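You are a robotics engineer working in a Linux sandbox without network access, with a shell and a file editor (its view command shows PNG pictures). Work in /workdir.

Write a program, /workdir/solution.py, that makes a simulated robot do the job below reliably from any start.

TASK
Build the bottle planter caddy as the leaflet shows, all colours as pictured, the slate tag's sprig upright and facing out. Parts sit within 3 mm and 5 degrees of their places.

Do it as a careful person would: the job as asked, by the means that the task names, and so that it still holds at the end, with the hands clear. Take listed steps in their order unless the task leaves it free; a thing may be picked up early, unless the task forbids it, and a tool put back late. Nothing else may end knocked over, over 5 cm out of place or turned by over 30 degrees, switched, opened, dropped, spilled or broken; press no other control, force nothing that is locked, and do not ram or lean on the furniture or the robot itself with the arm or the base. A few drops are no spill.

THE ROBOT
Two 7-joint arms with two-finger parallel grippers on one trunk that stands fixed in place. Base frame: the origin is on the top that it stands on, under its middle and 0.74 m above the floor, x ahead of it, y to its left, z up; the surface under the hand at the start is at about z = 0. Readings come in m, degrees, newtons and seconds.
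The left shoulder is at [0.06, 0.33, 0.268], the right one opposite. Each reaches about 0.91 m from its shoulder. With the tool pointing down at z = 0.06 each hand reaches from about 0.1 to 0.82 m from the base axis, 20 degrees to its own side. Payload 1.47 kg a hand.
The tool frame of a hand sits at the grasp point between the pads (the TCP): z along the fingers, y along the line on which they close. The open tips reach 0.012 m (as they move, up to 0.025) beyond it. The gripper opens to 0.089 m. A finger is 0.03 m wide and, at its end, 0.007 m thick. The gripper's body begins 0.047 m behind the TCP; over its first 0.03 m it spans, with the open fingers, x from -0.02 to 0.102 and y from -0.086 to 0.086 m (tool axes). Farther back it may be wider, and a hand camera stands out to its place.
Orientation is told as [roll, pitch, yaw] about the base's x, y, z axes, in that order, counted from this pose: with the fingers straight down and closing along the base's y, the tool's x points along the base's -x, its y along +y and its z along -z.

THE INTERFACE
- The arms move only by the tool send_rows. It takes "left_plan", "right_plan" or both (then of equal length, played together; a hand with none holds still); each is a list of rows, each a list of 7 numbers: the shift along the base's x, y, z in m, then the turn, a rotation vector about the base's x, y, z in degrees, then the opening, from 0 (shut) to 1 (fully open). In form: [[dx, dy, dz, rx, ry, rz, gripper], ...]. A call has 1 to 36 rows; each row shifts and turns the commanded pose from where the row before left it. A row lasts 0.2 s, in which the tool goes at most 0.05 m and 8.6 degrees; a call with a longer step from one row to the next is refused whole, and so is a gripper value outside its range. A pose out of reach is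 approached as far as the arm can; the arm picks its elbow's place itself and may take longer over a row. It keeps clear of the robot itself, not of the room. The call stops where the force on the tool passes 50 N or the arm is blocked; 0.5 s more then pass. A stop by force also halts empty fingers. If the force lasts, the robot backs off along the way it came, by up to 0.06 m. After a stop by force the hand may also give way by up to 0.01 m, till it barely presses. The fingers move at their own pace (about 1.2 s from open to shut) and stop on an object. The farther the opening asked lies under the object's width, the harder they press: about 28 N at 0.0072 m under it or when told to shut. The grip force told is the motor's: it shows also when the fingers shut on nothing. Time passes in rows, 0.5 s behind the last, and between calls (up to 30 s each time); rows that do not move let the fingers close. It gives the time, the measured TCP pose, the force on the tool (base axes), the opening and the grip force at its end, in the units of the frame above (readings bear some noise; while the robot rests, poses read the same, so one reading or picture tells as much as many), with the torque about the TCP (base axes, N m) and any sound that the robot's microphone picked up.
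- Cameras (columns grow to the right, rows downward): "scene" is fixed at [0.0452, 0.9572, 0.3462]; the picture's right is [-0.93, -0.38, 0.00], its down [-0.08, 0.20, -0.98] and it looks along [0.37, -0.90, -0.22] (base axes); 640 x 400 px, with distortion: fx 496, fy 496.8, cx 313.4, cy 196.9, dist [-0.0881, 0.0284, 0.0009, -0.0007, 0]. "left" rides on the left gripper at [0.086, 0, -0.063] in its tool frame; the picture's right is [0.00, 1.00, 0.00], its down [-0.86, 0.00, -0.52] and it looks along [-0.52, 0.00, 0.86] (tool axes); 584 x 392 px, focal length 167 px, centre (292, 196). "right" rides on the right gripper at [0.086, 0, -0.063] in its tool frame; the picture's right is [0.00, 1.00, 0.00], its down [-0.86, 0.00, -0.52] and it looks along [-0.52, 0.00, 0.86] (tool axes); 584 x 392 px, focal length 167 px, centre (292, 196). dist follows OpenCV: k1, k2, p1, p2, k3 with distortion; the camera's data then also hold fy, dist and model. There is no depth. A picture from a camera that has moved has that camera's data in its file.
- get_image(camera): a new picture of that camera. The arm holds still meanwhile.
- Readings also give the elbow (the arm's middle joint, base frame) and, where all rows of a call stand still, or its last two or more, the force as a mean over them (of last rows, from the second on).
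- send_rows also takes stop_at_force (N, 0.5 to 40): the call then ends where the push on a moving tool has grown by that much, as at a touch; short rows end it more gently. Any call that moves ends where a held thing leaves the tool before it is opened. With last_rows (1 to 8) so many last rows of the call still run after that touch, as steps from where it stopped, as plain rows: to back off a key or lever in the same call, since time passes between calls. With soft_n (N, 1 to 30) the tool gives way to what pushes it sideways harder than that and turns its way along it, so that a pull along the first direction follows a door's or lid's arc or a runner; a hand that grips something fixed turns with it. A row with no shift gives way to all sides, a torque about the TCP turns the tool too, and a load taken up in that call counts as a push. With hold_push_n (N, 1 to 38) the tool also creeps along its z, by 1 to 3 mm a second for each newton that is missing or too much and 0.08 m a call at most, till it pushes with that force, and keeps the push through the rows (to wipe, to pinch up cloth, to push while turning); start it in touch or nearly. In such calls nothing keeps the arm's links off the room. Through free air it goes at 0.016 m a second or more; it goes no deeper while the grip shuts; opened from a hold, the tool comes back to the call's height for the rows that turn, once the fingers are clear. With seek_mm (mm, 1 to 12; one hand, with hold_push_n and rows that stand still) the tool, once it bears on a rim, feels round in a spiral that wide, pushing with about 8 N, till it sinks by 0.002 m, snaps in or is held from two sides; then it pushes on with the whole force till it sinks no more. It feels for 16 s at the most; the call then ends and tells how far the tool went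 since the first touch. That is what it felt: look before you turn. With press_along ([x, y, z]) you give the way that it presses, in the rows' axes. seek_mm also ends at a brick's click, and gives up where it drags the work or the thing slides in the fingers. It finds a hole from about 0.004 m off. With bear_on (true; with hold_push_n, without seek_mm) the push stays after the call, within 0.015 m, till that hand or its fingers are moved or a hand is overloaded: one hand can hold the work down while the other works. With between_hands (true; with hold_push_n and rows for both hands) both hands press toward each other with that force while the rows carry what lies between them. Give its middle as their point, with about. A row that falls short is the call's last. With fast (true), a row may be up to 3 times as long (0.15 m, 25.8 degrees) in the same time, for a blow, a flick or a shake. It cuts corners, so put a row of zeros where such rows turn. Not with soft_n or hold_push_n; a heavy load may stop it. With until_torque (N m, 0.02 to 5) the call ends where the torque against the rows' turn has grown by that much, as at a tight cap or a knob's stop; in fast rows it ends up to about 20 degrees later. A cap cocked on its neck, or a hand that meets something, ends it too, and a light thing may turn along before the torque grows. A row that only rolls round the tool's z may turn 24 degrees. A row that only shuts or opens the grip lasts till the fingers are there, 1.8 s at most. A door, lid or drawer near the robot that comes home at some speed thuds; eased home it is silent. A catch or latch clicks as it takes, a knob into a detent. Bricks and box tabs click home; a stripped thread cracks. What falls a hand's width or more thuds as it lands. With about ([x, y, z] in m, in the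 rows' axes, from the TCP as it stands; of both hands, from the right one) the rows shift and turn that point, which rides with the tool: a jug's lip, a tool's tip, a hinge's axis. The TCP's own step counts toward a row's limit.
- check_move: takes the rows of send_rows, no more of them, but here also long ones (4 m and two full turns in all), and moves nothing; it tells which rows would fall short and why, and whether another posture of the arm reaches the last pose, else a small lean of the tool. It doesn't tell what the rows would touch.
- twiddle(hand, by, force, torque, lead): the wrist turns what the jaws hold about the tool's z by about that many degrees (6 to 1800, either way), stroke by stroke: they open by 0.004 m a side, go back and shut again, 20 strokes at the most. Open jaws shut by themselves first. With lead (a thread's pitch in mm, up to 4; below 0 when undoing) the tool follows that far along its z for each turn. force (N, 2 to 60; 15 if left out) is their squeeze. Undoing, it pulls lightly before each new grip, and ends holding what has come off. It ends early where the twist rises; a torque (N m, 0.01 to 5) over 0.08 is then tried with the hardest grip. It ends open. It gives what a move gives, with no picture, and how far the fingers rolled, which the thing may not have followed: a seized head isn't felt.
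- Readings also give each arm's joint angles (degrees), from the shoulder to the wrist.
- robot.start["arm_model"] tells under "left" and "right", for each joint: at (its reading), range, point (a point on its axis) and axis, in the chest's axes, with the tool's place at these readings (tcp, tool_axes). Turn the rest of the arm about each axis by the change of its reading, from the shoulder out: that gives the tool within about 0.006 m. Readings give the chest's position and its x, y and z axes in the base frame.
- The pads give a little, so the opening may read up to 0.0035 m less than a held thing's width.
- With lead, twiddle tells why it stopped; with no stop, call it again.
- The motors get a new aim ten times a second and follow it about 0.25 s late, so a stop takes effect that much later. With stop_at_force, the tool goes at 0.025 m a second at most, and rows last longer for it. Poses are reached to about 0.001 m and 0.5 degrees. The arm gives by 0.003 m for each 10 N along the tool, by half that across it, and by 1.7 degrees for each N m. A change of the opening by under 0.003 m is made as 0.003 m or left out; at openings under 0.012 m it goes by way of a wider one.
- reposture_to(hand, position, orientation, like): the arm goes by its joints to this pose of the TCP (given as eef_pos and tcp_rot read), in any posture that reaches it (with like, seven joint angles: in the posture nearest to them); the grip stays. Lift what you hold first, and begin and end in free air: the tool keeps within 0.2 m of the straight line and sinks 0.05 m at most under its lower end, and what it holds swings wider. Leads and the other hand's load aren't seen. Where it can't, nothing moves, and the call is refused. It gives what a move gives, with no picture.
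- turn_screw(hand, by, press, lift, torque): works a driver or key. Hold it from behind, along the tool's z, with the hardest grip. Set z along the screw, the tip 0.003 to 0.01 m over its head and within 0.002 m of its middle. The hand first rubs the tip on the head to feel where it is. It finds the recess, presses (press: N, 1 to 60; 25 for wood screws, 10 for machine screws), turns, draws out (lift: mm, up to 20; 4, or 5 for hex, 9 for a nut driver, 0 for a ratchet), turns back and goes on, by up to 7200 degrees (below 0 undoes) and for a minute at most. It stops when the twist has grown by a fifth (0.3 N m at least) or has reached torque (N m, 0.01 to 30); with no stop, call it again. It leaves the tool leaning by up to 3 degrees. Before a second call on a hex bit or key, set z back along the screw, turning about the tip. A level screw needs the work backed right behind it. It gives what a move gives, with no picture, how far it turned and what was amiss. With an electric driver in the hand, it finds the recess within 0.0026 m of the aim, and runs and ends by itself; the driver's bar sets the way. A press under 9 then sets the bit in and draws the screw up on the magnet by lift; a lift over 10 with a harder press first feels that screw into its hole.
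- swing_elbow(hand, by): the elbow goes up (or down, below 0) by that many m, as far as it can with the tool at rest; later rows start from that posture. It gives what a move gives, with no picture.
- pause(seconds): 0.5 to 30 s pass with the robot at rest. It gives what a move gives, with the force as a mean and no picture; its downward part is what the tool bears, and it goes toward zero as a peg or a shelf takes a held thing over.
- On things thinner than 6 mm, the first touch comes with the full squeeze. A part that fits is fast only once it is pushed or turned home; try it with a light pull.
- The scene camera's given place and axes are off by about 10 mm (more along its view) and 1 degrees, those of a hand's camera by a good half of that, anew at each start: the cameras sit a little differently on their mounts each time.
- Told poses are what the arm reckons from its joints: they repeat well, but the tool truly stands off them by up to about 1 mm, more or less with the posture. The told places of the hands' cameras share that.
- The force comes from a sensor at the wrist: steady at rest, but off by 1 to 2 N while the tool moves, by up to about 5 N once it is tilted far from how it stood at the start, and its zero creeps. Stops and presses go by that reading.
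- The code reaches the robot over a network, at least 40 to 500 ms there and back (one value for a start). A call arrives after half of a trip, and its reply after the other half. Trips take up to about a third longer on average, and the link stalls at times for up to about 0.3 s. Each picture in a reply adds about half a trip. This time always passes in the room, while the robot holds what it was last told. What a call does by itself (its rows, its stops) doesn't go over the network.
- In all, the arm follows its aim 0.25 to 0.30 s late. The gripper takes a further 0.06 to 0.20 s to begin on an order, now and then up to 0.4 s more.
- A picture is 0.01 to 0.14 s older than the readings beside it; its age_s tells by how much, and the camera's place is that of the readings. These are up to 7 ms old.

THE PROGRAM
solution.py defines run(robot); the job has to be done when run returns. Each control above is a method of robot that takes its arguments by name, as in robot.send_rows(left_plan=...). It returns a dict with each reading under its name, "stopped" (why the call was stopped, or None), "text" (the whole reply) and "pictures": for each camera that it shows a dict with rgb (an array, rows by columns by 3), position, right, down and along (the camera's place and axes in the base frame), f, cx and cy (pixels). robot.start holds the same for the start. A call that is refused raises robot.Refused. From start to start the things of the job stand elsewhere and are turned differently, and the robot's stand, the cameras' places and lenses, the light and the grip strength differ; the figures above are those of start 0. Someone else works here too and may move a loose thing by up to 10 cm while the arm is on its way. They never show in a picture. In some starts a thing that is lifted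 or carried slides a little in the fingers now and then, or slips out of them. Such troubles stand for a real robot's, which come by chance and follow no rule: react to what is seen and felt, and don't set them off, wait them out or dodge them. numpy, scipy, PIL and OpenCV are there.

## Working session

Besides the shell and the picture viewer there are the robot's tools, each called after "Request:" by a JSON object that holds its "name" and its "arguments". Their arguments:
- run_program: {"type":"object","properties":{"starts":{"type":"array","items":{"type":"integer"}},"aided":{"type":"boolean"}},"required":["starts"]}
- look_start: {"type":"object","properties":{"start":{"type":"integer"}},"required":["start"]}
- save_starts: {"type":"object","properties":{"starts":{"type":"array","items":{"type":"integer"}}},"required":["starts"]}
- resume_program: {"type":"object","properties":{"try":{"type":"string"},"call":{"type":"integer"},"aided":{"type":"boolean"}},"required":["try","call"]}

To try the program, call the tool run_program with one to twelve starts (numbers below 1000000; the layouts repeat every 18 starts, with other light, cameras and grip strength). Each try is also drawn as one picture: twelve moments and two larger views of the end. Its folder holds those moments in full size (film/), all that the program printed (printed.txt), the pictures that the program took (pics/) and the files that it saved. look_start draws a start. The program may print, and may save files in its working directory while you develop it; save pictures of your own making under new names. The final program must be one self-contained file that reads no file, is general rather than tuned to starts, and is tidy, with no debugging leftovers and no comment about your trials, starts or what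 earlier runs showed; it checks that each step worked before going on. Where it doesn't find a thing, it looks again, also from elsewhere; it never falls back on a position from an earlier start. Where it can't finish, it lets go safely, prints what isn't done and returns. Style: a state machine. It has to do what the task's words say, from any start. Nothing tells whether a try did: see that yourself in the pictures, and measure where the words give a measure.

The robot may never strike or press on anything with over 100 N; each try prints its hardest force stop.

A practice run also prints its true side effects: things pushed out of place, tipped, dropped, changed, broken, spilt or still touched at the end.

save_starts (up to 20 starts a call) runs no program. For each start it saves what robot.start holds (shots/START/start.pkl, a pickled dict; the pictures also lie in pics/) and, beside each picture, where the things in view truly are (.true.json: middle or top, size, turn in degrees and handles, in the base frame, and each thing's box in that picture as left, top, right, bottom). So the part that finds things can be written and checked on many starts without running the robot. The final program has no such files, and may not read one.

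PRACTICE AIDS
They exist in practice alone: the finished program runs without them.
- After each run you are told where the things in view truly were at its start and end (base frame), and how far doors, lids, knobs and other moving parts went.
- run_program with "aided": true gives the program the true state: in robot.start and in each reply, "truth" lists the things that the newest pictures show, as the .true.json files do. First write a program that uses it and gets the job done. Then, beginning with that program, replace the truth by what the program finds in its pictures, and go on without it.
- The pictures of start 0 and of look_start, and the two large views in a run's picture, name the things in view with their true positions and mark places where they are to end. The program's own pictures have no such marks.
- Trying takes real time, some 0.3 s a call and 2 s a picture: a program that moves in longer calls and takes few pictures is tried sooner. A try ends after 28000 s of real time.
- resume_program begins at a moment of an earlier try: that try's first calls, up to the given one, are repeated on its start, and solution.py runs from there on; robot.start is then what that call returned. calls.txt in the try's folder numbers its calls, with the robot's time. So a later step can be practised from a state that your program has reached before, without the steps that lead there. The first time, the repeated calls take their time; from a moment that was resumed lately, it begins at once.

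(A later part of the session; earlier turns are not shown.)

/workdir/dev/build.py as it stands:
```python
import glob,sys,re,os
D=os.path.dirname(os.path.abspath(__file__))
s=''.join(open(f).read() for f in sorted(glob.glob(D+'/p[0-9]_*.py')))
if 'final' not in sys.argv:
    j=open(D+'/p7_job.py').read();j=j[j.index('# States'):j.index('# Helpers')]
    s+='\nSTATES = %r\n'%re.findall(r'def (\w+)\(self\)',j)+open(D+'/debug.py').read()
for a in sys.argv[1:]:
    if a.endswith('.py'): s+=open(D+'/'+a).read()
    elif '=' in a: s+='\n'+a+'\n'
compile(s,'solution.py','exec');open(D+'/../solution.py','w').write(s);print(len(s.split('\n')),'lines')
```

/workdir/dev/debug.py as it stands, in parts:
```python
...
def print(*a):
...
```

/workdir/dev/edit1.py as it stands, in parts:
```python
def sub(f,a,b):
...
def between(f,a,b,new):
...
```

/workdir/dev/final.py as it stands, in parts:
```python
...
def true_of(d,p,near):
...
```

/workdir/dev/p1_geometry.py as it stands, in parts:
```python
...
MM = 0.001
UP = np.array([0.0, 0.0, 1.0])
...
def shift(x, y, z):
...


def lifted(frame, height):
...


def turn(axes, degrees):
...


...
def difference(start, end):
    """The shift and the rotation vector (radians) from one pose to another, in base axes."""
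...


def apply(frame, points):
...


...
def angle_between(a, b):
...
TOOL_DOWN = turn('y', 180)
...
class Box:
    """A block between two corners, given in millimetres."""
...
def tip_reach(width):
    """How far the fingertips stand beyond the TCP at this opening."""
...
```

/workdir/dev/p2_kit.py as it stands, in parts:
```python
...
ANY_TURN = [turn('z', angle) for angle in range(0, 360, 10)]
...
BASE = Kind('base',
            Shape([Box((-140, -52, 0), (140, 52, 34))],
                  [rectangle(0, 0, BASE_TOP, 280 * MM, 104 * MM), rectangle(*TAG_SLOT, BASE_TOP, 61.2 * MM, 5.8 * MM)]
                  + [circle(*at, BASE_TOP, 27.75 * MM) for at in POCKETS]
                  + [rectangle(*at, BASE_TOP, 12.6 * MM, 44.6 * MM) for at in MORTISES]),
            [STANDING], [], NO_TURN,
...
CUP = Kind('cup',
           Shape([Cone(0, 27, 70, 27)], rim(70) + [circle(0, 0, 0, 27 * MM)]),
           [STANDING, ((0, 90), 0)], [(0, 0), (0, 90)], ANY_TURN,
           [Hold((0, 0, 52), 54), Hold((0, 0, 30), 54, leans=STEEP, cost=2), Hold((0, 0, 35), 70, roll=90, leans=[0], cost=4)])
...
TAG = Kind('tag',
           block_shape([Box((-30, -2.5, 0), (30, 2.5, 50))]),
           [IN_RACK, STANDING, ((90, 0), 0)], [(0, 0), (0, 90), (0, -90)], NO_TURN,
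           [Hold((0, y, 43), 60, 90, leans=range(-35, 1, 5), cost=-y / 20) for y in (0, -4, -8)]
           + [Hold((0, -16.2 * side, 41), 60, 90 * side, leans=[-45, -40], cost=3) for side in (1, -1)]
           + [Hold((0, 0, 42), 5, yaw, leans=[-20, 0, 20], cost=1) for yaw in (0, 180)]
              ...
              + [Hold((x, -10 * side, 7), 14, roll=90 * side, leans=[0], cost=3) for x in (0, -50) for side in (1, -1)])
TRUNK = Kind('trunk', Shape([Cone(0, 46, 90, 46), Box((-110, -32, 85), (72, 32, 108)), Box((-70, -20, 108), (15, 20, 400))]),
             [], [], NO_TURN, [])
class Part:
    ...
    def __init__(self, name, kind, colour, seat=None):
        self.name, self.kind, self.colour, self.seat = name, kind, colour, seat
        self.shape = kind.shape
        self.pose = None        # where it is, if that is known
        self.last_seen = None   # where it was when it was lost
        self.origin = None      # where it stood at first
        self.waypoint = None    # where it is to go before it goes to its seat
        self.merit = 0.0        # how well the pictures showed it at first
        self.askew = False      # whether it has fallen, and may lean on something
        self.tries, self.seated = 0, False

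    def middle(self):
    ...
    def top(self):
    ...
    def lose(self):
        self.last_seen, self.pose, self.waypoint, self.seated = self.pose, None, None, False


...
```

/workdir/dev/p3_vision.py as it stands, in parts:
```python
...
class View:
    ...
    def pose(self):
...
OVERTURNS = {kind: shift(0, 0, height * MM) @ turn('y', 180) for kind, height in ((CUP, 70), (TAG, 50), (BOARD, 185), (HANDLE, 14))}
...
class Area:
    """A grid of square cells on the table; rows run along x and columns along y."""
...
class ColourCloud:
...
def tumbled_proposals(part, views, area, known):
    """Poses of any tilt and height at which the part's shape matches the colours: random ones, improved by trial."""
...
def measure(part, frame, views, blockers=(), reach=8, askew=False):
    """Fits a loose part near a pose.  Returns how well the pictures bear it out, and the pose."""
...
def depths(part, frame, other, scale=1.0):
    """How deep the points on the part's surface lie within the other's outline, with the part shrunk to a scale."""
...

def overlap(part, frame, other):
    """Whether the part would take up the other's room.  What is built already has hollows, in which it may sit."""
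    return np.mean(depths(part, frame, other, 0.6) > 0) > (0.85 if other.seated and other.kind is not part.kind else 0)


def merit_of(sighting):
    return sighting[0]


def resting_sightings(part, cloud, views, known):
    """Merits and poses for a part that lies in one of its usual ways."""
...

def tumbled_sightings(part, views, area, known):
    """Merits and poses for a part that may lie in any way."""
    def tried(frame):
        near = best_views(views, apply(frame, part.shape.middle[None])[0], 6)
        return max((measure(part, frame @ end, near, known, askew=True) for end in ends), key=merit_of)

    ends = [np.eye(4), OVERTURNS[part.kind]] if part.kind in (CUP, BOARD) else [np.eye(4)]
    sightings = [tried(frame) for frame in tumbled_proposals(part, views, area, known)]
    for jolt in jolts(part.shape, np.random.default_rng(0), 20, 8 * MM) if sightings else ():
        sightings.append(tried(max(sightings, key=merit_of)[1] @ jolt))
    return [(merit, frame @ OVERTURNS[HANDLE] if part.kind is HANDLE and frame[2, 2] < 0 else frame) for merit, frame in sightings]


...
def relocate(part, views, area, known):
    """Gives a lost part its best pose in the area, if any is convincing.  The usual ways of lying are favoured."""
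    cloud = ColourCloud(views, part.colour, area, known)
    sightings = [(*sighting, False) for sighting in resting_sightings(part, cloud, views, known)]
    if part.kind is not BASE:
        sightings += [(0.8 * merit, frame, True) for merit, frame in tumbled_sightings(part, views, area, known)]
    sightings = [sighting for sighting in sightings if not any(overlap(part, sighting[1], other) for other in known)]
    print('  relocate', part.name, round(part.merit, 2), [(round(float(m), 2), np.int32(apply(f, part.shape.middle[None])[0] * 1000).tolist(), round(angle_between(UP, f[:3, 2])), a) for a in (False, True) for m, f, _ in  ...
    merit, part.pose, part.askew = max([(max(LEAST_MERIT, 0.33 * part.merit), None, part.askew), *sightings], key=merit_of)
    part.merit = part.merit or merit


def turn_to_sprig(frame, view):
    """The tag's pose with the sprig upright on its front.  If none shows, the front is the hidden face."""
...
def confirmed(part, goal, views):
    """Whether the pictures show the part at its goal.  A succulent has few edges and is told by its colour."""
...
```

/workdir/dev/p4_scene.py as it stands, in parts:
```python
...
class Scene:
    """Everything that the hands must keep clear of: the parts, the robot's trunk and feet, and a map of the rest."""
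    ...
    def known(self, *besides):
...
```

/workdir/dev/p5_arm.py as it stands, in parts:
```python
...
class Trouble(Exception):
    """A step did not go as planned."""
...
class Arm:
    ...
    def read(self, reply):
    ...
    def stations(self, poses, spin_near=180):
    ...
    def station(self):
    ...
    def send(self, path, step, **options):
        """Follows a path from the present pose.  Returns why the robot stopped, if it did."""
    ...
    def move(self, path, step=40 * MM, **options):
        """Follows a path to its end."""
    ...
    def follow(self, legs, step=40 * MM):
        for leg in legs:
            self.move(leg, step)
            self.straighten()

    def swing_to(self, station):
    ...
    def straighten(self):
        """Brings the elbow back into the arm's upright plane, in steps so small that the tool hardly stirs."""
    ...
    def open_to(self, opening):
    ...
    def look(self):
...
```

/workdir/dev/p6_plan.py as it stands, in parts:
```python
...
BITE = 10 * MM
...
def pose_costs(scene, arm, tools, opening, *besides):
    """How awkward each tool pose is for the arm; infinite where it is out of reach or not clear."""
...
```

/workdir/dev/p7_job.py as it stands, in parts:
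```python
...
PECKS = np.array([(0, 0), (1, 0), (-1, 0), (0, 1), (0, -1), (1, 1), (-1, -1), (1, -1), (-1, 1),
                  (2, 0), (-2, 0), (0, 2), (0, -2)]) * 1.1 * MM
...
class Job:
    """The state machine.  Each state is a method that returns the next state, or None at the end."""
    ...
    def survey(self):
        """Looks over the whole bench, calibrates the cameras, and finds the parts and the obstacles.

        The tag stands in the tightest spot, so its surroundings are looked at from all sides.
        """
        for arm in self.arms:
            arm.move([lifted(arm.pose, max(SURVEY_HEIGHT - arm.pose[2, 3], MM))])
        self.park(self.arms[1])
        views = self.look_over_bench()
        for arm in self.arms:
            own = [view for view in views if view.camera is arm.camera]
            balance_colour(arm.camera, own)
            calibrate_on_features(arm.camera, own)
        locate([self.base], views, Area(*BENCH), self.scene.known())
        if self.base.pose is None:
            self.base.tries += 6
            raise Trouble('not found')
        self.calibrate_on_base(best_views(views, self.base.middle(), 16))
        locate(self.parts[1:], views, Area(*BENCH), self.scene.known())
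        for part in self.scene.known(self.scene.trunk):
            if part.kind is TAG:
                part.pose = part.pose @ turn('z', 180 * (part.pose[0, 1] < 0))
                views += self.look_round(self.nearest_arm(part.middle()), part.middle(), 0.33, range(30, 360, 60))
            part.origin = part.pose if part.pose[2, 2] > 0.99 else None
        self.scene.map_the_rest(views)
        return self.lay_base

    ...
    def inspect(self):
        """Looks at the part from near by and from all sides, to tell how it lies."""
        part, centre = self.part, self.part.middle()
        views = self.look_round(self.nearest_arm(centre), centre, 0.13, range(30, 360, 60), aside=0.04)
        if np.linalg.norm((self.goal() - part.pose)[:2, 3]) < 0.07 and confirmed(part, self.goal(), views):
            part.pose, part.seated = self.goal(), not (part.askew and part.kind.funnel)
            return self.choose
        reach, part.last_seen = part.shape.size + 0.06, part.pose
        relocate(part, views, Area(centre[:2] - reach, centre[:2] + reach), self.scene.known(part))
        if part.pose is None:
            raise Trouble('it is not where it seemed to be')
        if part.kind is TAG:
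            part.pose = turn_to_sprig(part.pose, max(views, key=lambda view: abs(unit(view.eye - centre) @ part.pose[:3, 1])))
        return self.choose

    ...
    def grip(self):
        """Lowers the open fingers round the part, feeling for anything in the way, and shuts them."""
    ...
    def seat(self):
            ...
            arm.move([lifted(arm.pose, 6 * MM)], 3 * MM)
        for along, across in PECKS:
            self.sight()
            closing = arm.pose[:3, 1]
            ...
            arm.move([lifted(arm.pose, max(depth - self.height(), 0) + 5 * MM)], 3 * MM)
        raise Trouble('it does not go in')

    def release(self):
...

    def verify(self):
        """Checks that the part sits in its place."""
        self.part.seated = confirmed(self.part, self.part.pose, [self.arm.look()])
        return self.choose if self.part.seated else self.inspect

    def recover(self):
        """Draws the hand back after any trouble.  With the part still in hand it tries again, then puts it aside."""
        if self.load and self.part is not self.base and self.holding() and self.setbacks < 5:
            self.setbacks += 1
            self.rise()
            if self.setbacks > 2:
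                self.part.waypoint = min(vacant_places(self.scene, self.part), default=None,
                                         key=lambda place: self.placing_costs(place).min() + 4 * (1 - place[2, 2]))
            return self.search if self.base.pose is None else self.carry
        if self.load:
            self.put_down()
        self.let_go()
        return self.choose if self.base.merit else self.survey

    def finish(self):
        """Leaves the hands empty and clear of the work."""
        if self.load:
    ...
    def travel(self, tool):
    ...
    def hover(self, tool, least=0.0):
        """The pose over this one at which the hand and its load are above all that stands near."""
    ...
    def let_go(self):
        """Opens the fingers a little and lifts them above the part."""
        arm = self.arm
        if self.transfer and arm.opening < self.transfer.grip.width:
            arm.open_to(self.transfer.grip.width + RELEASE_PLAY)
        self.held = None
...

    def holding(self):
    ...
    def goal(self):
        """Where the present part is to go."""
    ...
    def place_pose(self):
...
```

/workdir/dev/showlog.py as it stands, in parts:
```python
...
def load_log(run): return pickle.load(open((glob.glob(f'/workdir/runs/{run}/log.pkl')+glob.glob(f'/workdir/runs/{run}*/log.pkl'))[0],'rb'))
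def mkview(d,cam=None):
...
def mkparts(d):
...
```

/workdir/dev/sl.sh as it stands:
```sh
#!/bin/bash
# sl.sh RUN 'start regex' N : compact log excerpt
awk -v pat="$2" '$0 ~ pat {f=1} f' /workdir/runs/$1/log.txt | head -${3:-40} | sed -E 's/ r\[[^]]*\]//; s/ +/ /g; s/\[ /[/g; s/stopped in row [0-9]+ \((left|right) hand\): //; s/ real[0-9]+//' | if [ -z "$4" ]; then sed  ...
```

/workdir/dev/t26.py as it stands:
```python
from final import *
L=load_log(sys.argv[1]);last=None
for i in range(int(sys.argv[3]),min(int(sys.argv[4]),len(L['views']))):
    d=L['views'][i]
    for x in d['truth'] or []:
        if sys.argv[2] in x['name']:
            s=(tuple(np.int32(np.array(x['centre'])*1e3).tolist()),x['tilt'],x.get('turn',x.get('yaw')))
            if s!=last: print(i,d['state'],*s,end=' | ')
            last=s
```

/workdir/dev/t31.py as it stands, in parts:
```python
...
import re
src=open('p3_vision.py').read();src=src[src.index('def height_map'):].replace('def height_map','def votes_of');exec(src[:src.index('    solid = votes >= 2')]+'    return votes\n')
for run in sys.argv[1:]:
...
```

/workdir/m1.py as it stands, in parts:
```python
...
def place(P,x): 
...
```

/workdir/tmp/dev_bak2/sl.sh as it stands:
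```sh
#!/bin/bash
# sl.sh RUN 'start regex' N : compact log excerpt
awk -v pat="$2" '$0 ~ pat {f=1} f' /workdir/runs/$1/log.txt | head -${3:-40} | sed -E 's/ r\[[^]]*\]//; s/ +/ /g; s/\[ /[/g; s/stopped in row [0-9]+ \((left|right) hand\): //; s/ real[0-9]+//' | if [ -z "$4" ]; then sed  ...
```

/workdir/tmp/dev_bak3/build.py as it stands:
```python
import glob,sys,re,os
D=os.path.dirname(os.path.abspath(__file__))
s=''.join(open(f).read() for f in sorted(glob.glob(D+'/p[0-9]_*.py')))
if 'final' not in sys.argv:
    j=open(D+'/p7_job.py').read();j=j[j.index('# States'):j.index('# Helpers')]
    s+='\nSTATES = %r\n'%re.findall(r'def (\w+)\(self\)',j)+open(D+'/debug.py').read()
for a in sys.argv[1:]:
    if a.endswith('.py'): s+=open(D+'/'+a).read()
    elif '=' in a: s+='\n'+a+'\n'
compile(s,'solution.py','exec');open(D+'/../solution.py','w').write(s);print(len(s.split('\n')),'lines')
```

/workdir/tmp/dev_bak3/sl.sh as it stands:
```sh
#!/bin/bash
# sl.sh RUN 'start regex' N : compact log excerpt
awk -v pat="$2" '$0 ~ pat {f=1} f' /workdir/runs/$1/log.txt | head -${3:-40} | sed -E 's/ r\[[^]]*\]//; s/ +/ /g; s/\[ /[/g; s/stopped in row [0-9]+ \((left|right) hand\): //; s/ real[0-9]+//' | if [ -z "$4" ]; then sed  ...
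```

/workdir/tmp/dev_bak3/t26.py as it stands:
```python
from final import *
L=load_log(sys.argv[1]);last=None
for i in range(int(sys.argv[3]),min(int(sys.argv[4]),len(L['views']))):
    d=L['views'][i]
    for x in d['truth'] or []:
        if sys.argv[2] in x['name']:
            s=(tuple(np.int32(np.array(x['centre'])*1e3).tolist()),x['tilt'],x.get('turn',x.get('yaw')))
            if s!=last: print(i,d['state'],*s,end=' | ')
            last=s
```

```bash
cd /workdir/dev; cat > t32.py <<'E'
"""t32.py RUN views... : true vs believed centre of the current part"""
from final import *
L=load_log(sys.argv[1])
for a in sys.argv[2:]:
    d=L['views'][int(a)];P=mkparts(d);p=P[d['part']]
    T=d['tool']@d['held'] if d['held'] is not None else p.pose
    m=apply(T,p.shape.middle[None])[0];x=true_of(d,p,m);b=true_of(d,P[0],P[0].middle())
    print(a,d['state'],'believed',m*1e3,'tilt %.1f'%angle_between(UP,T[:3,2]),'yaw %.1f'%np.degrees(np.arctan2(T[1,0],T[0,0])),'true',x and (np.array(x['centre'])*1e3,x['tilt'],x.get('turn',x.get('yaw'))),'base err',b and (P[0].middle()-b['centre'])*1e3, 'seat', apply(P[0].pose@p.seat,p.shape.middle[None])[0]*1e3)
print(x)
E
python3 t32.py 023_start24 215 216 217 218 219 221 223 225; python3 showlog.py 023_start24 2 1.3 215 216 218 219
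```

```text
215 approach believed [401.  633.2   5.7] tilt 89.9 yaw 7.8 true (array([401., 633.,  14.]), 90, 176.0) base err [-1.1 -1.9 -0.3] seat [350.8 592.5 116. ]
216 grip believed [400.4 634.7   5.8] tilt 89.9 yaw 10.0 true (array([401., 633.,  14.]), 90, 176.0) base err [-1.1 -1.9 -0.3] seat [350.8 592.5 116. ]
217 carry believed [351.5 593.2 202.5] tilt 0.2 yaw -177.1 true (array([358., 591., 200.]), 1, -20.0) base err [-1.1 -1.9 -0.3] seat [350.8 592.5 116. ]
218 seat believed [351.2 596.  141.5] tilt 0.3 yaw -176.7 true (array([358., 595., 139.]), 1, -20.0) base err [-1.6  1.5 -0.3] seat [350.4 596.2 116. ]
219 seat believed [351.6 596.5 139.3] tilt 0.1 yaw -177.1 true (array([358., 595., 137.]), 0, -20.0) base err [-1.   1.1 -0.3] seat [350.9 596.3 116. ]
221 seat believed [349.3 596.4 139.5] tilt 0.3 yaw -176.7 true (array([356., 595., 137.]), 1, -20.0) base err [-1.5  1.1 -0.2] seat [350.5 596.1 116.1]
223 seat believed [352.4 595.6 139.4] tilt 0.3 yaw -176.6 true (array([359., 594., 137.]), 1, -20.0) base err [-1.3  1.2 -0.2] seat [350.7 596.  116.1]
225 seat believed [350.2 594.9 139.5] tilt 0.6 yaw -176.7 true (array([357., 594., 137.]), 1, -20.0) base err [-1.1  0.8 -0.2] seat [350.8 596.1 116.2]
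{'name': 'end board', 'centre': [0.357, 0.594, 0.137], 'size': [0.012, 0.044, 0.205], 'yaw': -20.0, 'tilt': 1, 'foot_top_z': [0.034, 0.24]}
```

View /workdir/tmp/a.png

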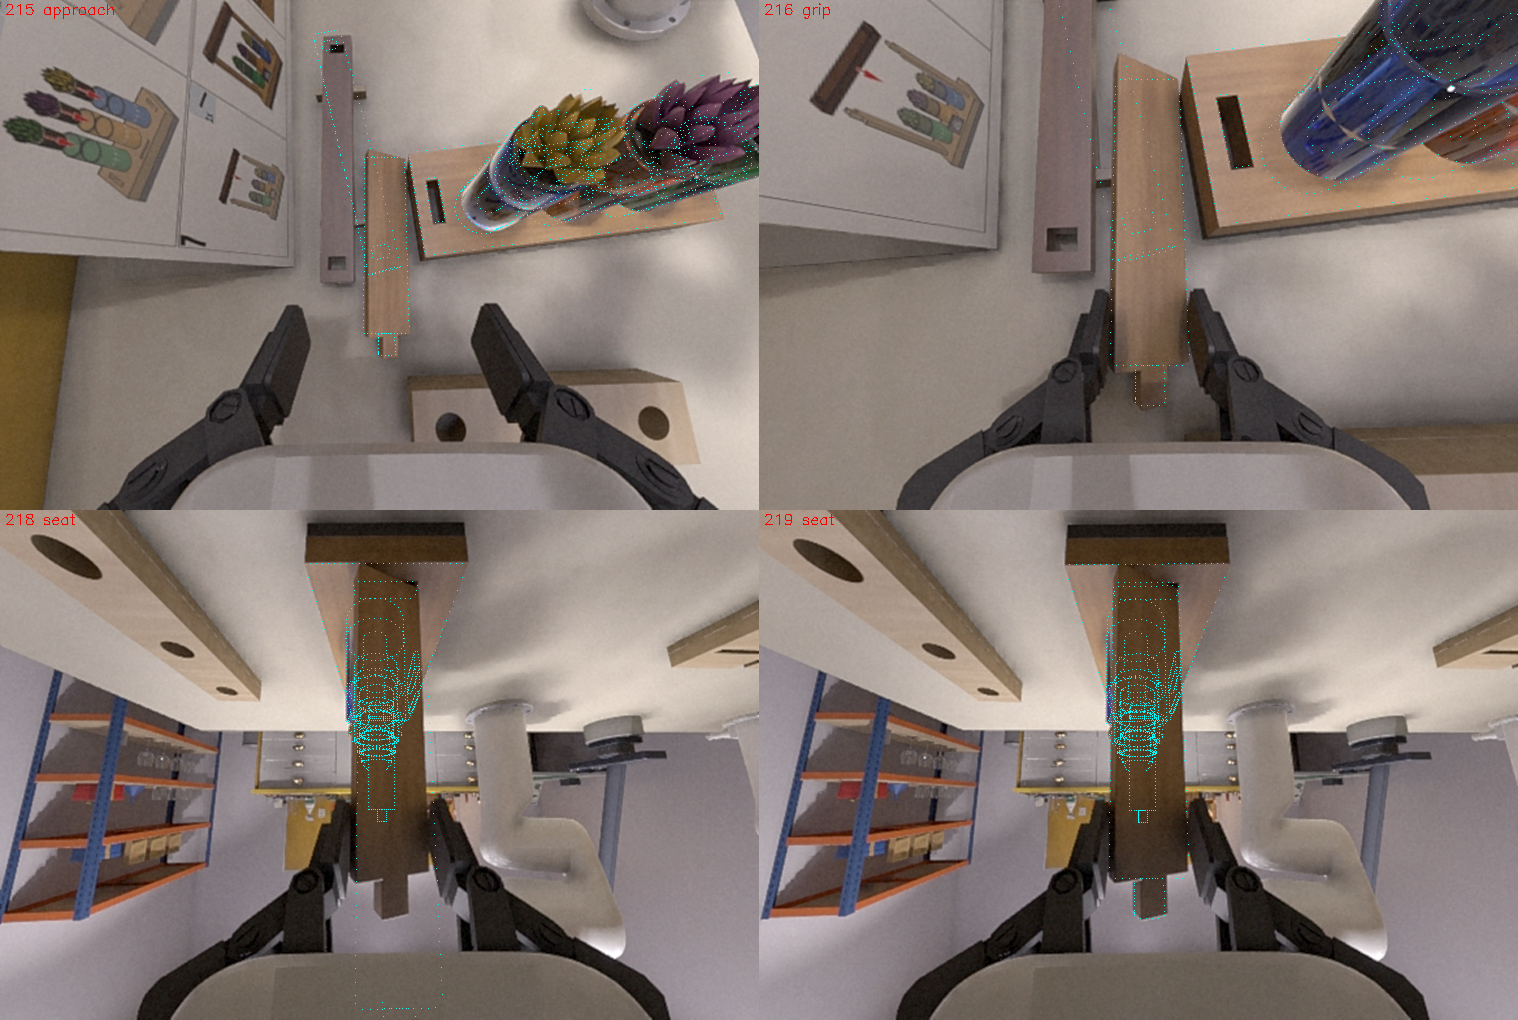

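```bash
cd /workdir/dev; W=230 ./sl.sh 023_start20 'DROP green succ' 120 j | grep -vE 'view|check every' | sed -E 's/ F\[[^]]*\]//; s/\.0,/,/g' | sed -n '1,2p;16,75p'
```

```text
 DROP green succulent [0.294, 0.124, 0.206]
green succulent: the left hand did not arrive (the held thing left the tool)
 relocate green succulent 0.41 [(0.04, [34, 107, 30], 0, False), (0.29, [28, 100, 27], 70, True)]
 [inspect] green succulent t937
 #576 t952 l n4 d[-0. -0. 130.4] g89 -> p[243.7 133.3 430.6] w88.9 j[71 -37 -13 114 -8 101 -133] 
 #577 t954 l n9 d[-237.3 -43.4 -0.6] g89 -> p[6.9 89.5 430.5] w88.9 j[94 -39 4 117 2 102 -150] 
 #578 t956 l n3 d[-0.5 0.4 -80.5] g89 -> p[6.4 90.4 349.5] w88.9 j[94 -45 4 134 3 91 -149] 
 #581 t958 l n3 d[-0. -0. 100.5] g89 -> p[6.1 90.2 450.1] w88.9 j[93 -38 4 112 3 105 -149] 
 #582 t961 l n9 d[-24.3 -31.9 -0.1] g89 -> p[-18.8 57.9 450.1] w88.9 j[75 -34 17 108 10 104 -94] 
 #584 check left hand would fall(row 1: the arm would meet the robot's body; short by 0.009 m and 13.0 degrees; another posture of the arm reaches the last pose)
 #585 check left hand would fall(row 1: the arm would meet the robot's body; short by 0.029 m and 18.0 degrees; another posture of the arm reaches the last pose)
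 #586 check left hand would fall(row 1: the arm would meet the robot's body; short by 0.071 m and 13.0 degrees; another posture of the arm reaches the last pose)
 #587 t965 l n9 d[15.6 -36.7 0. ] g89 -> p[-14.6 48.6 449.9] w88.9 j[71 -33 19 107 11 104 -81] 
 !! ["left hand out of reach, approached as far as the arm can: row 3 (row 3: the arm would meet the robot's body; short by 0.002 m and 4.0 degrees)"]
green succulent: the left hand did not arrive (out of reach)
 [recover] green succulent t965
 #588 t966 l n2 d[0. 0. 10.] g89 -> p[-13.9 47.9 459.4] w88.9 j[70 -32 19 105 10 105 -80] 
 [choose] green succulent t966
 [plan] green succulent t966
 #589 check left hand would fall(row 1: the arm would meet the robot's body; short by 0.12 m and 32.0 degrees; another posture of the arm reaches the last pose)
 #590 check left hand would fall(row 1: the arm would meet the robot's body; short by 0.122 m and 32.0 degrees; another posture of the arm reaches the last pose)
 #591 check left hand would fall(row 1: the arm would meet the robot's body; short by 0.137 m and 33.0 degrees; another posture of the arm reaches the last pose)
 #592 t974 l n36 d[125. 567.7 0. ] g89 -> p[-14. 48.2 460.2] w88.9 j[70 -32 19 105 10 105 -80] 
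 !! ["left hand out of reach, approached as far as the arm can: row 1 (row 1: the arm would meet the robot's body; short by 0.026 m and 7.0 degrees)"]
 #593 t975 l n1 d[-25.7 3.4 -0. ] g89 -> p[-15.7 47.8 460.1] w88.9 j[70 -32 20 105 10 105 -80] 
 !! ["left hand out of reach, approached as far as the arm can: row 1 (row 1: the arm would meet the robot's body; short by 0.025 m and 7.0 degrees)"]
green succulent: the left hand did not arrive (out of reach)
 [recover] green succulent t975
 #594 t977 l n2 d[0. 0. 10.] g89 -> p[-15.8 48.1 469.9] w88.9 j[53 -35 28 102 17 109 -88] 
 [choose] green succulent t977
 [plan] green succulent t977
 #595 check left hand would fall(row 1: the arm would meet the robot's body; short by 0.12 m and 32.0 degrees; another posture of the arm reaches the last pose)
 #596 check left hand would fall(row 1: the arm would meet the robot's body; short by 0.123 m and 32.0 degrees; another posture of the arm reaches the last pose)
 #597 check left hand would fall(row 1: the arm would meet the robot's body; short by 0.137 m and 33.0 degrees; another posture of the arm reaches the last pose)
 #598 t986 l n36 d[126.9 567.5 0. ] g89 -> p[-15.7 48.2 469.9] w88.9 j[53 -35 28 102 17 109 -88] 
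 !! ["left hand out of reach, approached as far as the arm can: row 1 (row 1: the arm would meet the robot's body; short by 0.026 m and 7.0 degrees)"]
 #599 t987 l n1 d[-25.8 3.4 -0. ] g89 -> p[-15.7 48.2 469.9] w88.9 j[53 -35 28 102 17 109 -88] 
 !! ["left hand out of reach, approached as far as the arm can: row 1 (row 1: the arm would meet the robot's body; short by 0.026 m and 7.0 degrees)"]
green succulent: the left hand did not arrive (out of reach)
 [recover] green succulent t987
 #600 t988 l n2 d[0. 0. 10.] g89 -> p[-15.3 48. 480. ] w88.9 j[53 -34 28 99 16 110 -88] 
 [choose] green succulent t988
 [plan] green succulent t988
 #601 check left hand would fall(row 1: the arm would meet the robot's body; short by 0.12 m and 32.0 degrees; another posture of the arm reaches the last pose)
 #602 check left hand would fall(row 1: the arm would meet the robot's body; short by 0.122 m and 32.0 degrees; another posture of the arm reaches the last pose)
 #603 check left hand would fall(row 1: the arm would meet the robot's body; short by 0.137 m and 33.0 degrees; another posture of the arm reaches the last pose)
 #604 check left hand would fall(row 2: the arm would meet the robot's body; short by 0.12 m and 32.0 degrees; another posture of the arm reaches the last pose)
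 #605 check left hand would fall(row 2: the arm would meet the robot's body; short by 0.122 m and 32.0 degrees; another posture of the arm reaches the last pose)
 #606 check left hand would fall(row 2: the arm would meet the robot's body; short by 0.137 m and 33.0 degrees; another posture of the arm reaches the last pose)
 #607 t998 l n36 d[126.4 567.6 0. ] g89 -> p[-15.6 48.1 480. ] w88.9 j[53 -34 28 99 16 110 -88] 
 !! ["left hand out of reach, approached as far as the arm can: row 1 (row 1: the arm would meet the robot's body; short by 0.026 m and 7.0 degrees)"]
 #608 t999 l n1 d[-25.8 3.4 -0. ] g89 -> p[-15.6 48.1 479.9] w88.9 j[53 -34 28 99 16 110 -88] 
 !! ["left hand out of reach, approached as far as the arm can: row 1 (row 1: the arm would meet the robot's body; short by 0.026 m and 7.0 degrees)"]
green succulent: the left hand did not arrive (out of reach)
 [recover] green succulent t999
 #609 t1000 l n2 d[0. 0. 10.] g89 -> p[-15.5 48.6 490. ] w88.9 j[53 -33 28 96 16 112 -87] 
 [choose] green succulent t1000
 [plan] green succulent t1000
 #611 t1006 l n36 d[126.6 567. 0. ] g89 -> p[-15.5 48.5 490. ] w88.9 j[53 -33 28 96 16 112 -87] 
 !! ["left hand out of reach, approached as far as the arm can: row 1 (row 1: the arm would meet the robot's body; short by 0.026 m and 7.0 degrees)"]
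 #612 t1007 l n1 d[-25.8 3.4 -0. ] g89 -> p[-15.5 48.4 490. ] w88.9 j[53 -33 28 96 16 112 -87] 
 !! ["left hand out of reach, approached as far as the arm can: row 1 (row 1: the arm would meet the robot's body; short by 0.026 m and 7.0 degrees)"]
```

```bash
cd /workdir/dev; cat maps.py; python3 maps.py 023_start24 023_start40; python3 showlog.py 023_start24 2 1.0 373 375; cp ../tmp/a.png ../tmp/b.png; python3 maps.py 023_start24 023_start40
```

```text
from final import *
ims=[]
for f in sorted(sum([glob.glob(f'/workdir/runs/{p}*/log.pkl') for p in sys.argv[1:]],[])):
    L=pickle.load(open(f,'rb'))
    if 'gaps' not in L: continue
    G=np.float32(L['gaps']);H=np.max((G<=0)*np.arange(G.shape[2]),2)*6
    im=cv2.applyColorMap(np.uint8(np.clip(H/330*255,0,255)),cv2.COLORMAP_TURBO)[...,::-1].copy();im[H==0]=235
    d0=[d for d in L['views'] if d['state']=='lay_base'][0]
    for p in mkparts(d0):
        if p.pose is not None: cv2.polylines(im,[cv2.convexHull(np.int32((apply(p.pose,p.shape.corners)[:,:2]-(-.15,-.75))/.006)[:,::-1].copy())],True,(0,0,0))
    im=im[::-1,::-1].copy();cv2.putText(im,f.split('/')[-2],(2,155),0,.35,(0,0,0));ims.append(im)
montage(ims,5)
```

View /workdir/tmp/a.png

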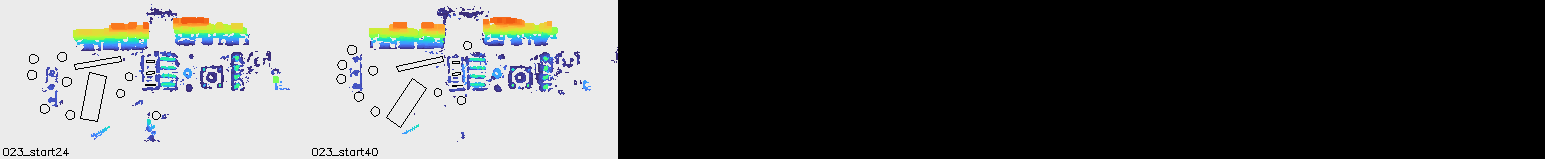

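View /workdir/tmp/b.png

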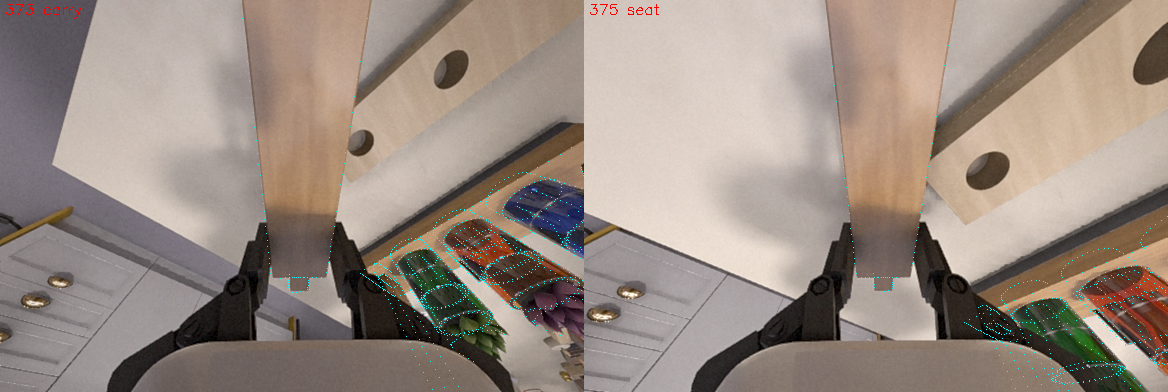

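```bash
cd /workdir/dev; cat edit1.py rl.py; cat > ed.py <<'E'
from edit1 import *
sub('p2_kit.py',"Box((-70, -20, 108), (15, 20, 400))","Box((-70, -25, 108), (20, 25, 900))")
sub('p2_kit.py',"""        self.askew = False      # whether it has fallen, and may lean on something
""","""        self.askew = False      # whether it may lean on something
        self.fallen = False     # whether it may have fallen over, so that its ends may be mistaken
""")
sub('p2_kit.py',"""        self.last_seen, self.pose, self.waypoint, self.seated = self.pose, None, None, False
""","""        self.last_seen, self.pose, self.waypoint = self.pose, None, None
        self.seated, self.fallen = False, True
""")
sub('p3_vision.py','''def tumbled_sightings(part, views, area, known):
    """Merits and poses for a part that may lie in any way."""''','''def tumbled_sightings(part, views, guesses, known):
    """Merits and poses for a part that may lie in any way, near one of the guesses."""''')
sub('p3_vision.py',"    sightings = [tried(frame) for frame in tumbled_proposals(part, views, area, known)]\n","    sightings = [tried(frame) for frame in guesses]\n")
sub('p3_vision.py',"""    sightings = [(*sighting, False) for sighting in resting_sightings(part, cloud, views, known)]
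    if part.kind is not BASE:
        sightings += [(0.8 * merit, frame, True) for merit, frame in tumbled_sightings(part, views, area, known)]
""","""    sightings = sorted([(*sighting, False) for sighting in resting_sightings(part, cloud, views, known)], key=merit_of)
    if part.kind is not BASE:
        guesses = tumbled_proposals(part, views, area, known) + [frame for _, frame, _ in sightings[-1:]]
        sightings += [(0.8 * merit, frame, True) for merit, frame in tumbled_sightings(part, views, guesses, known)]
""")
E
python3 ed.py; timeout 500 python3 rl.py 023_start24 inspect 2>&1 | cut -c1-220
```

```text
def sub(f,a,b):
    s=open(f).read(); assert s.count(a)==1,(f,s.count(a),a); open(f,'w').write(s.replace(a,b))
def between(f,a,b,new):
    s=open(f).read(); i=s.index(a); j=s.index(b,i); open(f,'w').write(s[:i]+new+s[j:])
"""offline relocate on logged episodes: rl.py PREFIX state [indices]"""
from drops import *
import time
for n,(run,L,idx,k,P,x) in enumerate(episodes(sys.argv[1],(sys.argv[2],))):
    if len(sys.argv)>3 and str(n) not in sys.argv[3:]: continue
    p=P[k];V=[mkview(L['views'][i]) for i in idx];sc=Scene(P,[])
    if x is None: continue
    print(n,run,idx[0],p.name,'true',np.int32(np.array(x['centre'])*1e3).tolist(),x['tilt'],end=' ')
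    c,r=(p.middle()[:2],p.shape.size+.06) if sys.argv[2]=='inspect' else (np.mean([v.tool[:2,3] for v in V],0),.4)
    t0=time.time();relocate(p,V,Area(c-r,c+r),sc.known(p))
    if p.pose is None or np.linalg.norm(p.middle()-x['centre'])>.005: print('   ^^^ BAD')
0 023_start24 52 green cup true [256, 692, 35] 0   relocate green cup 0.25 [(0.28, [254, 692, 33], 0, False), (0.25, [255, 692, 33], 180, True)]
1 023_start24 102 green succulent true [274, 500, 24] 81   relocate green succulent 0.42 [(0.04, [273, 514, 30], 0, False), (0.27, [273, 500, 22], 80, True)]
2 023_start24 113 green succulent true [460, 732, 23] 82   relocate green succulent 0.42 [(0.05, [462, 741, 29], 0, False), (0.22, [458, 732, 22], 81, True)]
3 023_start24 124 green succulent true [459, 731, 31] 0   relocate green succulent 0.42 [(0.29, [458, 731, 30], 0, False), (0.24, [459, 733, 30], 6, True)]
4 023_start24 144 purple succulent true [241, 329, 24] 81   relocate purple succulent 0.46 [(0.06, [243, 322, 29], 0, False), (0.26, [240, 330, 24], 78, True)]
5 023_start24 155 purple succulent true [242, 330, 31] 0   relocate purple succulent 0.46 [(0.32, [241, 331, 31], 1, False), (0.27, [241, 329, 31], 3, True)]
11 023_start24 476 handle true [444, 523, 19] 0   relocate handle 0.57 [(0.59, [443, 523, 18], 0, False), (0.47, [443, 523, 18], 0, True)]
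```

```bash
cd /workdir/dev; cat drops.py | head -30; cat > t33.py <<'E'
from final import *
L=load_log('023_start24');idx=list(range(209,215));d=L['views'][idx[0]];print(d['state'],L['views'][214]['state'])
P=mkparts(d);p=P[d['part']];V=[mkview(L['views'][i]) for i in idx];sc=Scene(P,[]);c,r=p.middle()[:2],p.shape.size+.06
relocate(p,V,Area(c-r,c+r),sc.known(p));print(p.pose.round(3),p.askew)
F=d['poses'][d['part']]
for roll in (-25,-15,0,15,25):
  for dz in (0,.008):
    G=lifted(F,dz)@turn('z',roll);m,G2=measure(p,G,V,sc.known(p),askew=True);m2,G2=measure(p,G2,V,sc.known(p),askew=True);print(roll,dz,round(m,2),round(m2,2),G2[2,:3].round(2).tolist(),apply(G2,p.shape.middle[None])[0]*1e3, [o.name for o in sc.known(p) if overlap(p,G2,o)])
E
python3 t33.py
```

```text
"""the lost episodes of the drop runs"""
from final import *
import itertools
def episodes(prefix,states=('lost','search')):
    for f in sorted(glob.glob(f'/workdir/runs/{prefix}*/log.pkl')):
        L=pickle.load(open(f,'rb'));V=L['views']
        for (st,k),g in itertools.groupby(range(len(V)),lambda i:(V[i]['state'],V[i]['part'])):
            if st in states:
                idx=list(g);P=mkparts(V[idx[0]]);p=P[k];c=[x for i in idx for x in V[i]['truth'] or [] if x['name']==tname(p)]
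                if p.kind is BOARD:
                    other=[q for q in P if q.kind is BOARD and q.pose is not None]
                    c=[x for x in c if not any(np.linalg.norm(x['centre']-q.middle())<.01 for q in other)]
                    if len(other)==0 and c: c=[min(c,key=lambda x:np.linalg.norm(x['centre'][:2]-V[idx[0]]['tool'][:2,3]))]
                yield f.split('/')[-2],L,idx,k,P,(c[-1] if c else None)
if __name__=='__main__':
    for n,(run,L,idx,k,P,x) in enumerate(episodes(sys.argv[1])):
        t=L['views'][idx[0]]['tool'][:3,3]
        if x is None: print(n,run[9:],P[k].name,'unseen');continue
        b=apply(inverse(P[0].pose),np.array([x['centre']]))[0]
        print(n,run[9:],idx[0],P[k].name,'z',round(x['centre'][2]*1e3),'tilt',x['tilt'],'away',round(np.linalg.norm(x['centre'][:2]-t[:2])*1e3),'ONBASE' if abs(b[0])<.16 and abs(b[1])<.07 else '')
inspect inspect
  relocate right end board 0.51 [(0.37, [401, 633, 5], 90, False), (0.24, [400, 633, 5], 92, True)]
[[ 0.  -1.   0.1  0.4]
 [ 0.   0.1  1.   0.5]
 [-1.  -0.   0.   0. ]
 [ 0.   0.   0.   1. ]] False
-25 0 0.57 0.57 [-0.91, -0.41, 0.0] [401.  633.5  14. ] ['handle']
-25 0.008 0.57 0.57 [-0.91, -0.41, 0.0] [401.  633.5  14. ] ['handle']
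-15 0 0.57 0.57 [-0.91, -0.41, 0.0] [401.  633.6  14. ] ['handle']
-15 0.008 0.57 0.57 [-0.91, -0.41, 0.0] [401.  633.5  14. ] ['handle']
0 0 0.39 0.39 [-0.99, -0.13, 0.0] [401.3 633.1   7.7] ['handle']
0 0.008 0.57 0.57 [-0.91, -0.41, 0.0] [401.  633.6  14. ] ['handle']
15 0 0.37 0.39 [-0.99, -0.13, 0.0] [401.2 633.1   7.7] ['handle']
15 0.008 0.28 0.31 [-1.0, 0.03, -0.02] [400.9 633.2  14. ] ['handle']
25 0 0.26 0.28 [-0.97, 0.25, 0.08] [400.  633.4   5.8] ['handle']
25 0.008 0.27 0.3 [-1.0, 0.03, -0.02] [400.9 633.2  14.3] ['handle']
```

```bash
cd /workdir/dev; cat > ed.py <<'E'
from edit1 import *
between('p3_vision.py','def overlap(','def merit_of','''def overlap(part, frame, other):
    """Whether the part would take up the other's room.

    What is built already has hollows, in which it may sit, and a loose part may have been pushed aside by it.
    """
    allowed = 0 if other.kind is part.kind else 0.85 if other.seated else 0.4 * (part.fallen and other.colour != part.colour)
    return np.mean(depths(part, frame, other, 0.6) > 0) > allowed


''')
f='p7_job.py'
sub(f,"""            part.origin = part.pose if part.pose[2, 2] > 0.99 else None
""","""            part.fallen = part.pose[2, 2] < 0.99
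            part.origin = None if part.fallen else part.pose
""")
sub(f,"""            part.pose, part.seated = self.goal(), not (part.askew and part.kind.funnel)
            return self.choose
""","""            part.pose, part.seated = self.goal(), not (part.askew and part.kind.funnel)
            return self.probe if part.kind is CUP and part.fallen else self.choose
""")
sub(f,"""        if part.kind is TAG:
            part.pose = turn_to_sprig(part.pose, max(views""","""        if part.kind is CUP and not part.fallen and part.pose[:3, 2] @ part.last_seen[:3, 2] < 0:
            part.pose = part.pose @ OVERTURNS[CUP]
        if part.kind is TAG:
            part.pose = turn_to_sprig(part.pose, max(views""")
between(f,'    def verify(','    def recover(','''    def verify(self):
        """Checks that the part sits in its place."""
        part = self.part
        part.seated = confirmed(part, part.pose, [self.arm.look()])
        return self.inspect if not part.seated else self.probe if part.kind is CUP and part.fallen else self.choose

    def probe(self):
        """Feels with shut fingers whether a cup stands in its pocket with its mouth up.  Glass hardly shows that."""
        part, arm = self.part, self.arm
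        tools = shift(*part.middle()[:2], part.top() + tip_reach(0) - BITE) @ ANY_TURN @ TOOL_DOWN
        tool = tools[np.argmin(pose_costs(self.scene, arm, tools, 0, part) + np.abs(arm.stations(tools)[:, 3] - arm.station[3]) / 500)]
        self.travel(self.hover(tool))
        arm.open_to(0)
        arm.send([tool], 2 * MM, stop_at_force=4)
        if arm.pose[2, 3] > tool[2, 3] + BITE / 2:
            part.pose, part.seated = part.pose @ OVERTURNS[CUP], False
        part.fallen = False
        self.let_go()
        return self.choose

''')
sub(f,"""        for along, across in PECKS:
""","""        for along, across in PECKS if part.waypoint is None else PECKS[:1]:
""")
sub(f,"""        raise Trouble('it does not go in')
""","""        if part.waypoint is not None:
            arm.refused.append(self.place_pose())
        raise Trouble('it does not go in')
""")
sub(f,"self.holding() and self.setbacks < 5:","self.holding() and self.setbacks < 7:")
sub(f,"            if self.setbacks > 2:\n","            if self.setbacks > 2 or self.part.waypoint is not None:\n")
sub(f,"""        if self.transfer and arm.opening < self.transfer.grip.width:
""","""        if self.transfer and 0 < arm.opening < self.transfer.grip.width:
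""")
sub('p5_arm.py',"""        for leg in legs:
            self.move(leg, step)
            self.straighten()
""","""        \"\"\"Follows ways through free air.  Where the arm gets stuck, it goes back the way it came.\"\"\"
        for leg in legs:
            try:
                self.move(leg, step)
            except Trouble:
                self.send(leg[np.linalg.norm(leg - self.pose, axis=(1, 2)).argmin()::-1], step)
                raise
            self.straighten()
""")
E
grep -n "open_to(grip.width - 12" p7_job.py
```

```text
168:        arm.open_to(grip.width - 12 * MM)
```

```bash
cd /workdir/dev; python3 - <<'E'
s=open('ed.py').read()
i=s.index('sub(f,"""        if self.transfer and arm.opening <')
s=s[:i]+'''
sub(f,"""        part, arm = self.part, self.arm
        tools = shift(*part.middle()[:2], part.top()""","""        part, arm, self.transfer = self.part, self.arm, None
        tools = shift(*part.middle()[:2], part.top()""")
between('p5_arm.py','    def move(self','    def swing_to','''+"'''"+'''    def move(self, path, step=40 * MM, retreat=False):
        """Follows a path to its end.  With retreat, an arm that gets stuck goes back the way it came."""
        stopped = self.send(path, step)
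        if stopped and 'left the tool' in stopped:
            raise Trouble('it has left the fingers')
        miss = difference(self.pose, path[-1])
        if stopped or np.linalg.norm(miss[:3]) > 6 * MM or np.linalg.norm(miss[3:]) > np.radians(3):
            self.refused.append(path[-1])
            if retreat and not stopped:
                self.send(path[np.linalg.norm(path - self.pose, axis=(1, 2)).argmin()::-1], step)
            raise Trouble(f'the {self.name} hand did not arrive ({stopped or "out of reach"})')

    def follow(self, legs, step=40 * MM):
        for leg in legs:
            self.move(leg, step, retreat=True)
            self.straighten()

'''+"'''"+''')
'''
open('ed.py','w').write(s)
E
python3 ed.py && python3 t33.py | head -3; grep -n "\.move(" p7_job.py p5_arm.py
```

```text
inspect inspect
  relocate right end board 0.51 [(0.37, [401, 633, 5], 90, False), (0.24, [400, 633, 5], 92, True)]
[[ 0.  -1.   0.1  0.4]
p7_job.py:47:            arm.move([lifted(arm.pose, max(SURVEY_HEIGHT - arm.pose[2, 3], MM))])
p7_job.py:166:        arm.move([lifted(lead, max(arm.pose[2, 3] - lead[2, 3] - 0.01, 0))], 5 * MM)
p7_job.py:218:            arm.move([lifted(arm.pose, 6 * MM)], 3 * MM)
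p7_job.py:233:            arm.move([lifted(arm.pose, max(depth - self.height(), 0) + 5 * MM)], 3 * MM)
p7_job.py:355:        self.arm.move([lifted(drawn, BASE_TOP * max(axis[2], 0.8)), over], 10 * MM)
p5_arm.py:134:            self.move(leg, step, retreat=True)
```

```bash
cd /workdir/dev; sed -i 's/^relocate(p,V/p.fallen=True;relocate(p,V/' t33.py; sed -i 's/    p=P\[k\];V=/    p=P[k];p.fallen=True;V=/' rl.py; python3 t33.py | head -3; python3 t26.py 023_start24 'handle bar' 0 490 | cut -c1-600
```

```text
inspect inspect
  relocate right end board 0.51 [(0.37, [401, 633, 5], 90, False), (0.46, [401, 633, 14], 90, True)]
[[-0.4  0.9  0.1  0.4]
0 survey (428, 515, 19) 0 -81.0 | 203 search (444, 523, 19) 0 -93.0 | 484 carry (230, 588, 242) 1 3.0 | 485 carry (234, 528, 262) 1 3.0 | 486 seat (229, 588, 233) 1 3.0 | 487 seat (231, 590, 218) 4 3.0 | 488 seat (231, 589, 227) 4 3.0 | 489 seat (229, 588, 207) 0 3.0 | 
```

```bash
cd /workdir/dev; cat xskip.py; cat > xflip.py <<'E'

# ---- development only: mistake a lying cup's ends; stop after LAST parts
LAST = 3
_inspect = Job.inspect
def _insp(self):
    r = _inspect(self); p = self.part
    if p.kind is CUP and p.fallen and p.pose is not None and abs(p.pose[2, 2]) < 0.5:
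        p.pose = p.pose @ OVERTURNS[CUP]; print(' FLIPPED', p.name)
    return r
Job.inspect = _insp
_choose = Job.choose
def _ch(self):
    r = _choose(self)
    return self.finish if self.parts.index(self.part) > LAST else r
Job.choose = _ch
E
python3 build.py xdrop.py xflip.py 'MOST_DROPS=2' 'DROPS={1:.5,2:.7,3:1}'
```

```text
# ---- data gathering: after a drop only look round, then go on with the next part
_origin = None
def _search(self):
    part = self.part; self.now = 'lost'
    if part.last_seen is not None and self.base.pose is not None:
        centre = apply(part.last_seen, part.shape.middle[None])[0]
        try:
            for reach, height, spins in SEARCHES: self.look_round(self.nearest_arm(centre), centre, height, spins)
        except Trouble as t: print('look', t)
    part.seated = True
    return self.choose
Job.search = _search
_goal = Job.goal
Job.goal = lambda self: self.base.pose @ self.part.seat if self.part.kind is HANDLE else _goal(self)
_choose = Job.choose
def _choose2(self):
    if 'set' not in _D:
        _D['set'] = 1; k0 = FIRST[int(abs(self.base.pose[0, 3]) * 1e5) % len(FIRST)]; print('first dropped', k0)
        DROPS.clear(); DROPS.update({k: 1 for k in range(k0, 14)})
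    return _choose(self)
Job.choose = _choose2
Job.lay_base = lambda self: setattr(self.base, 'seated', True) or self.choose
FIRST = [1, 1, 4, 4, 7]
1966 lines
```

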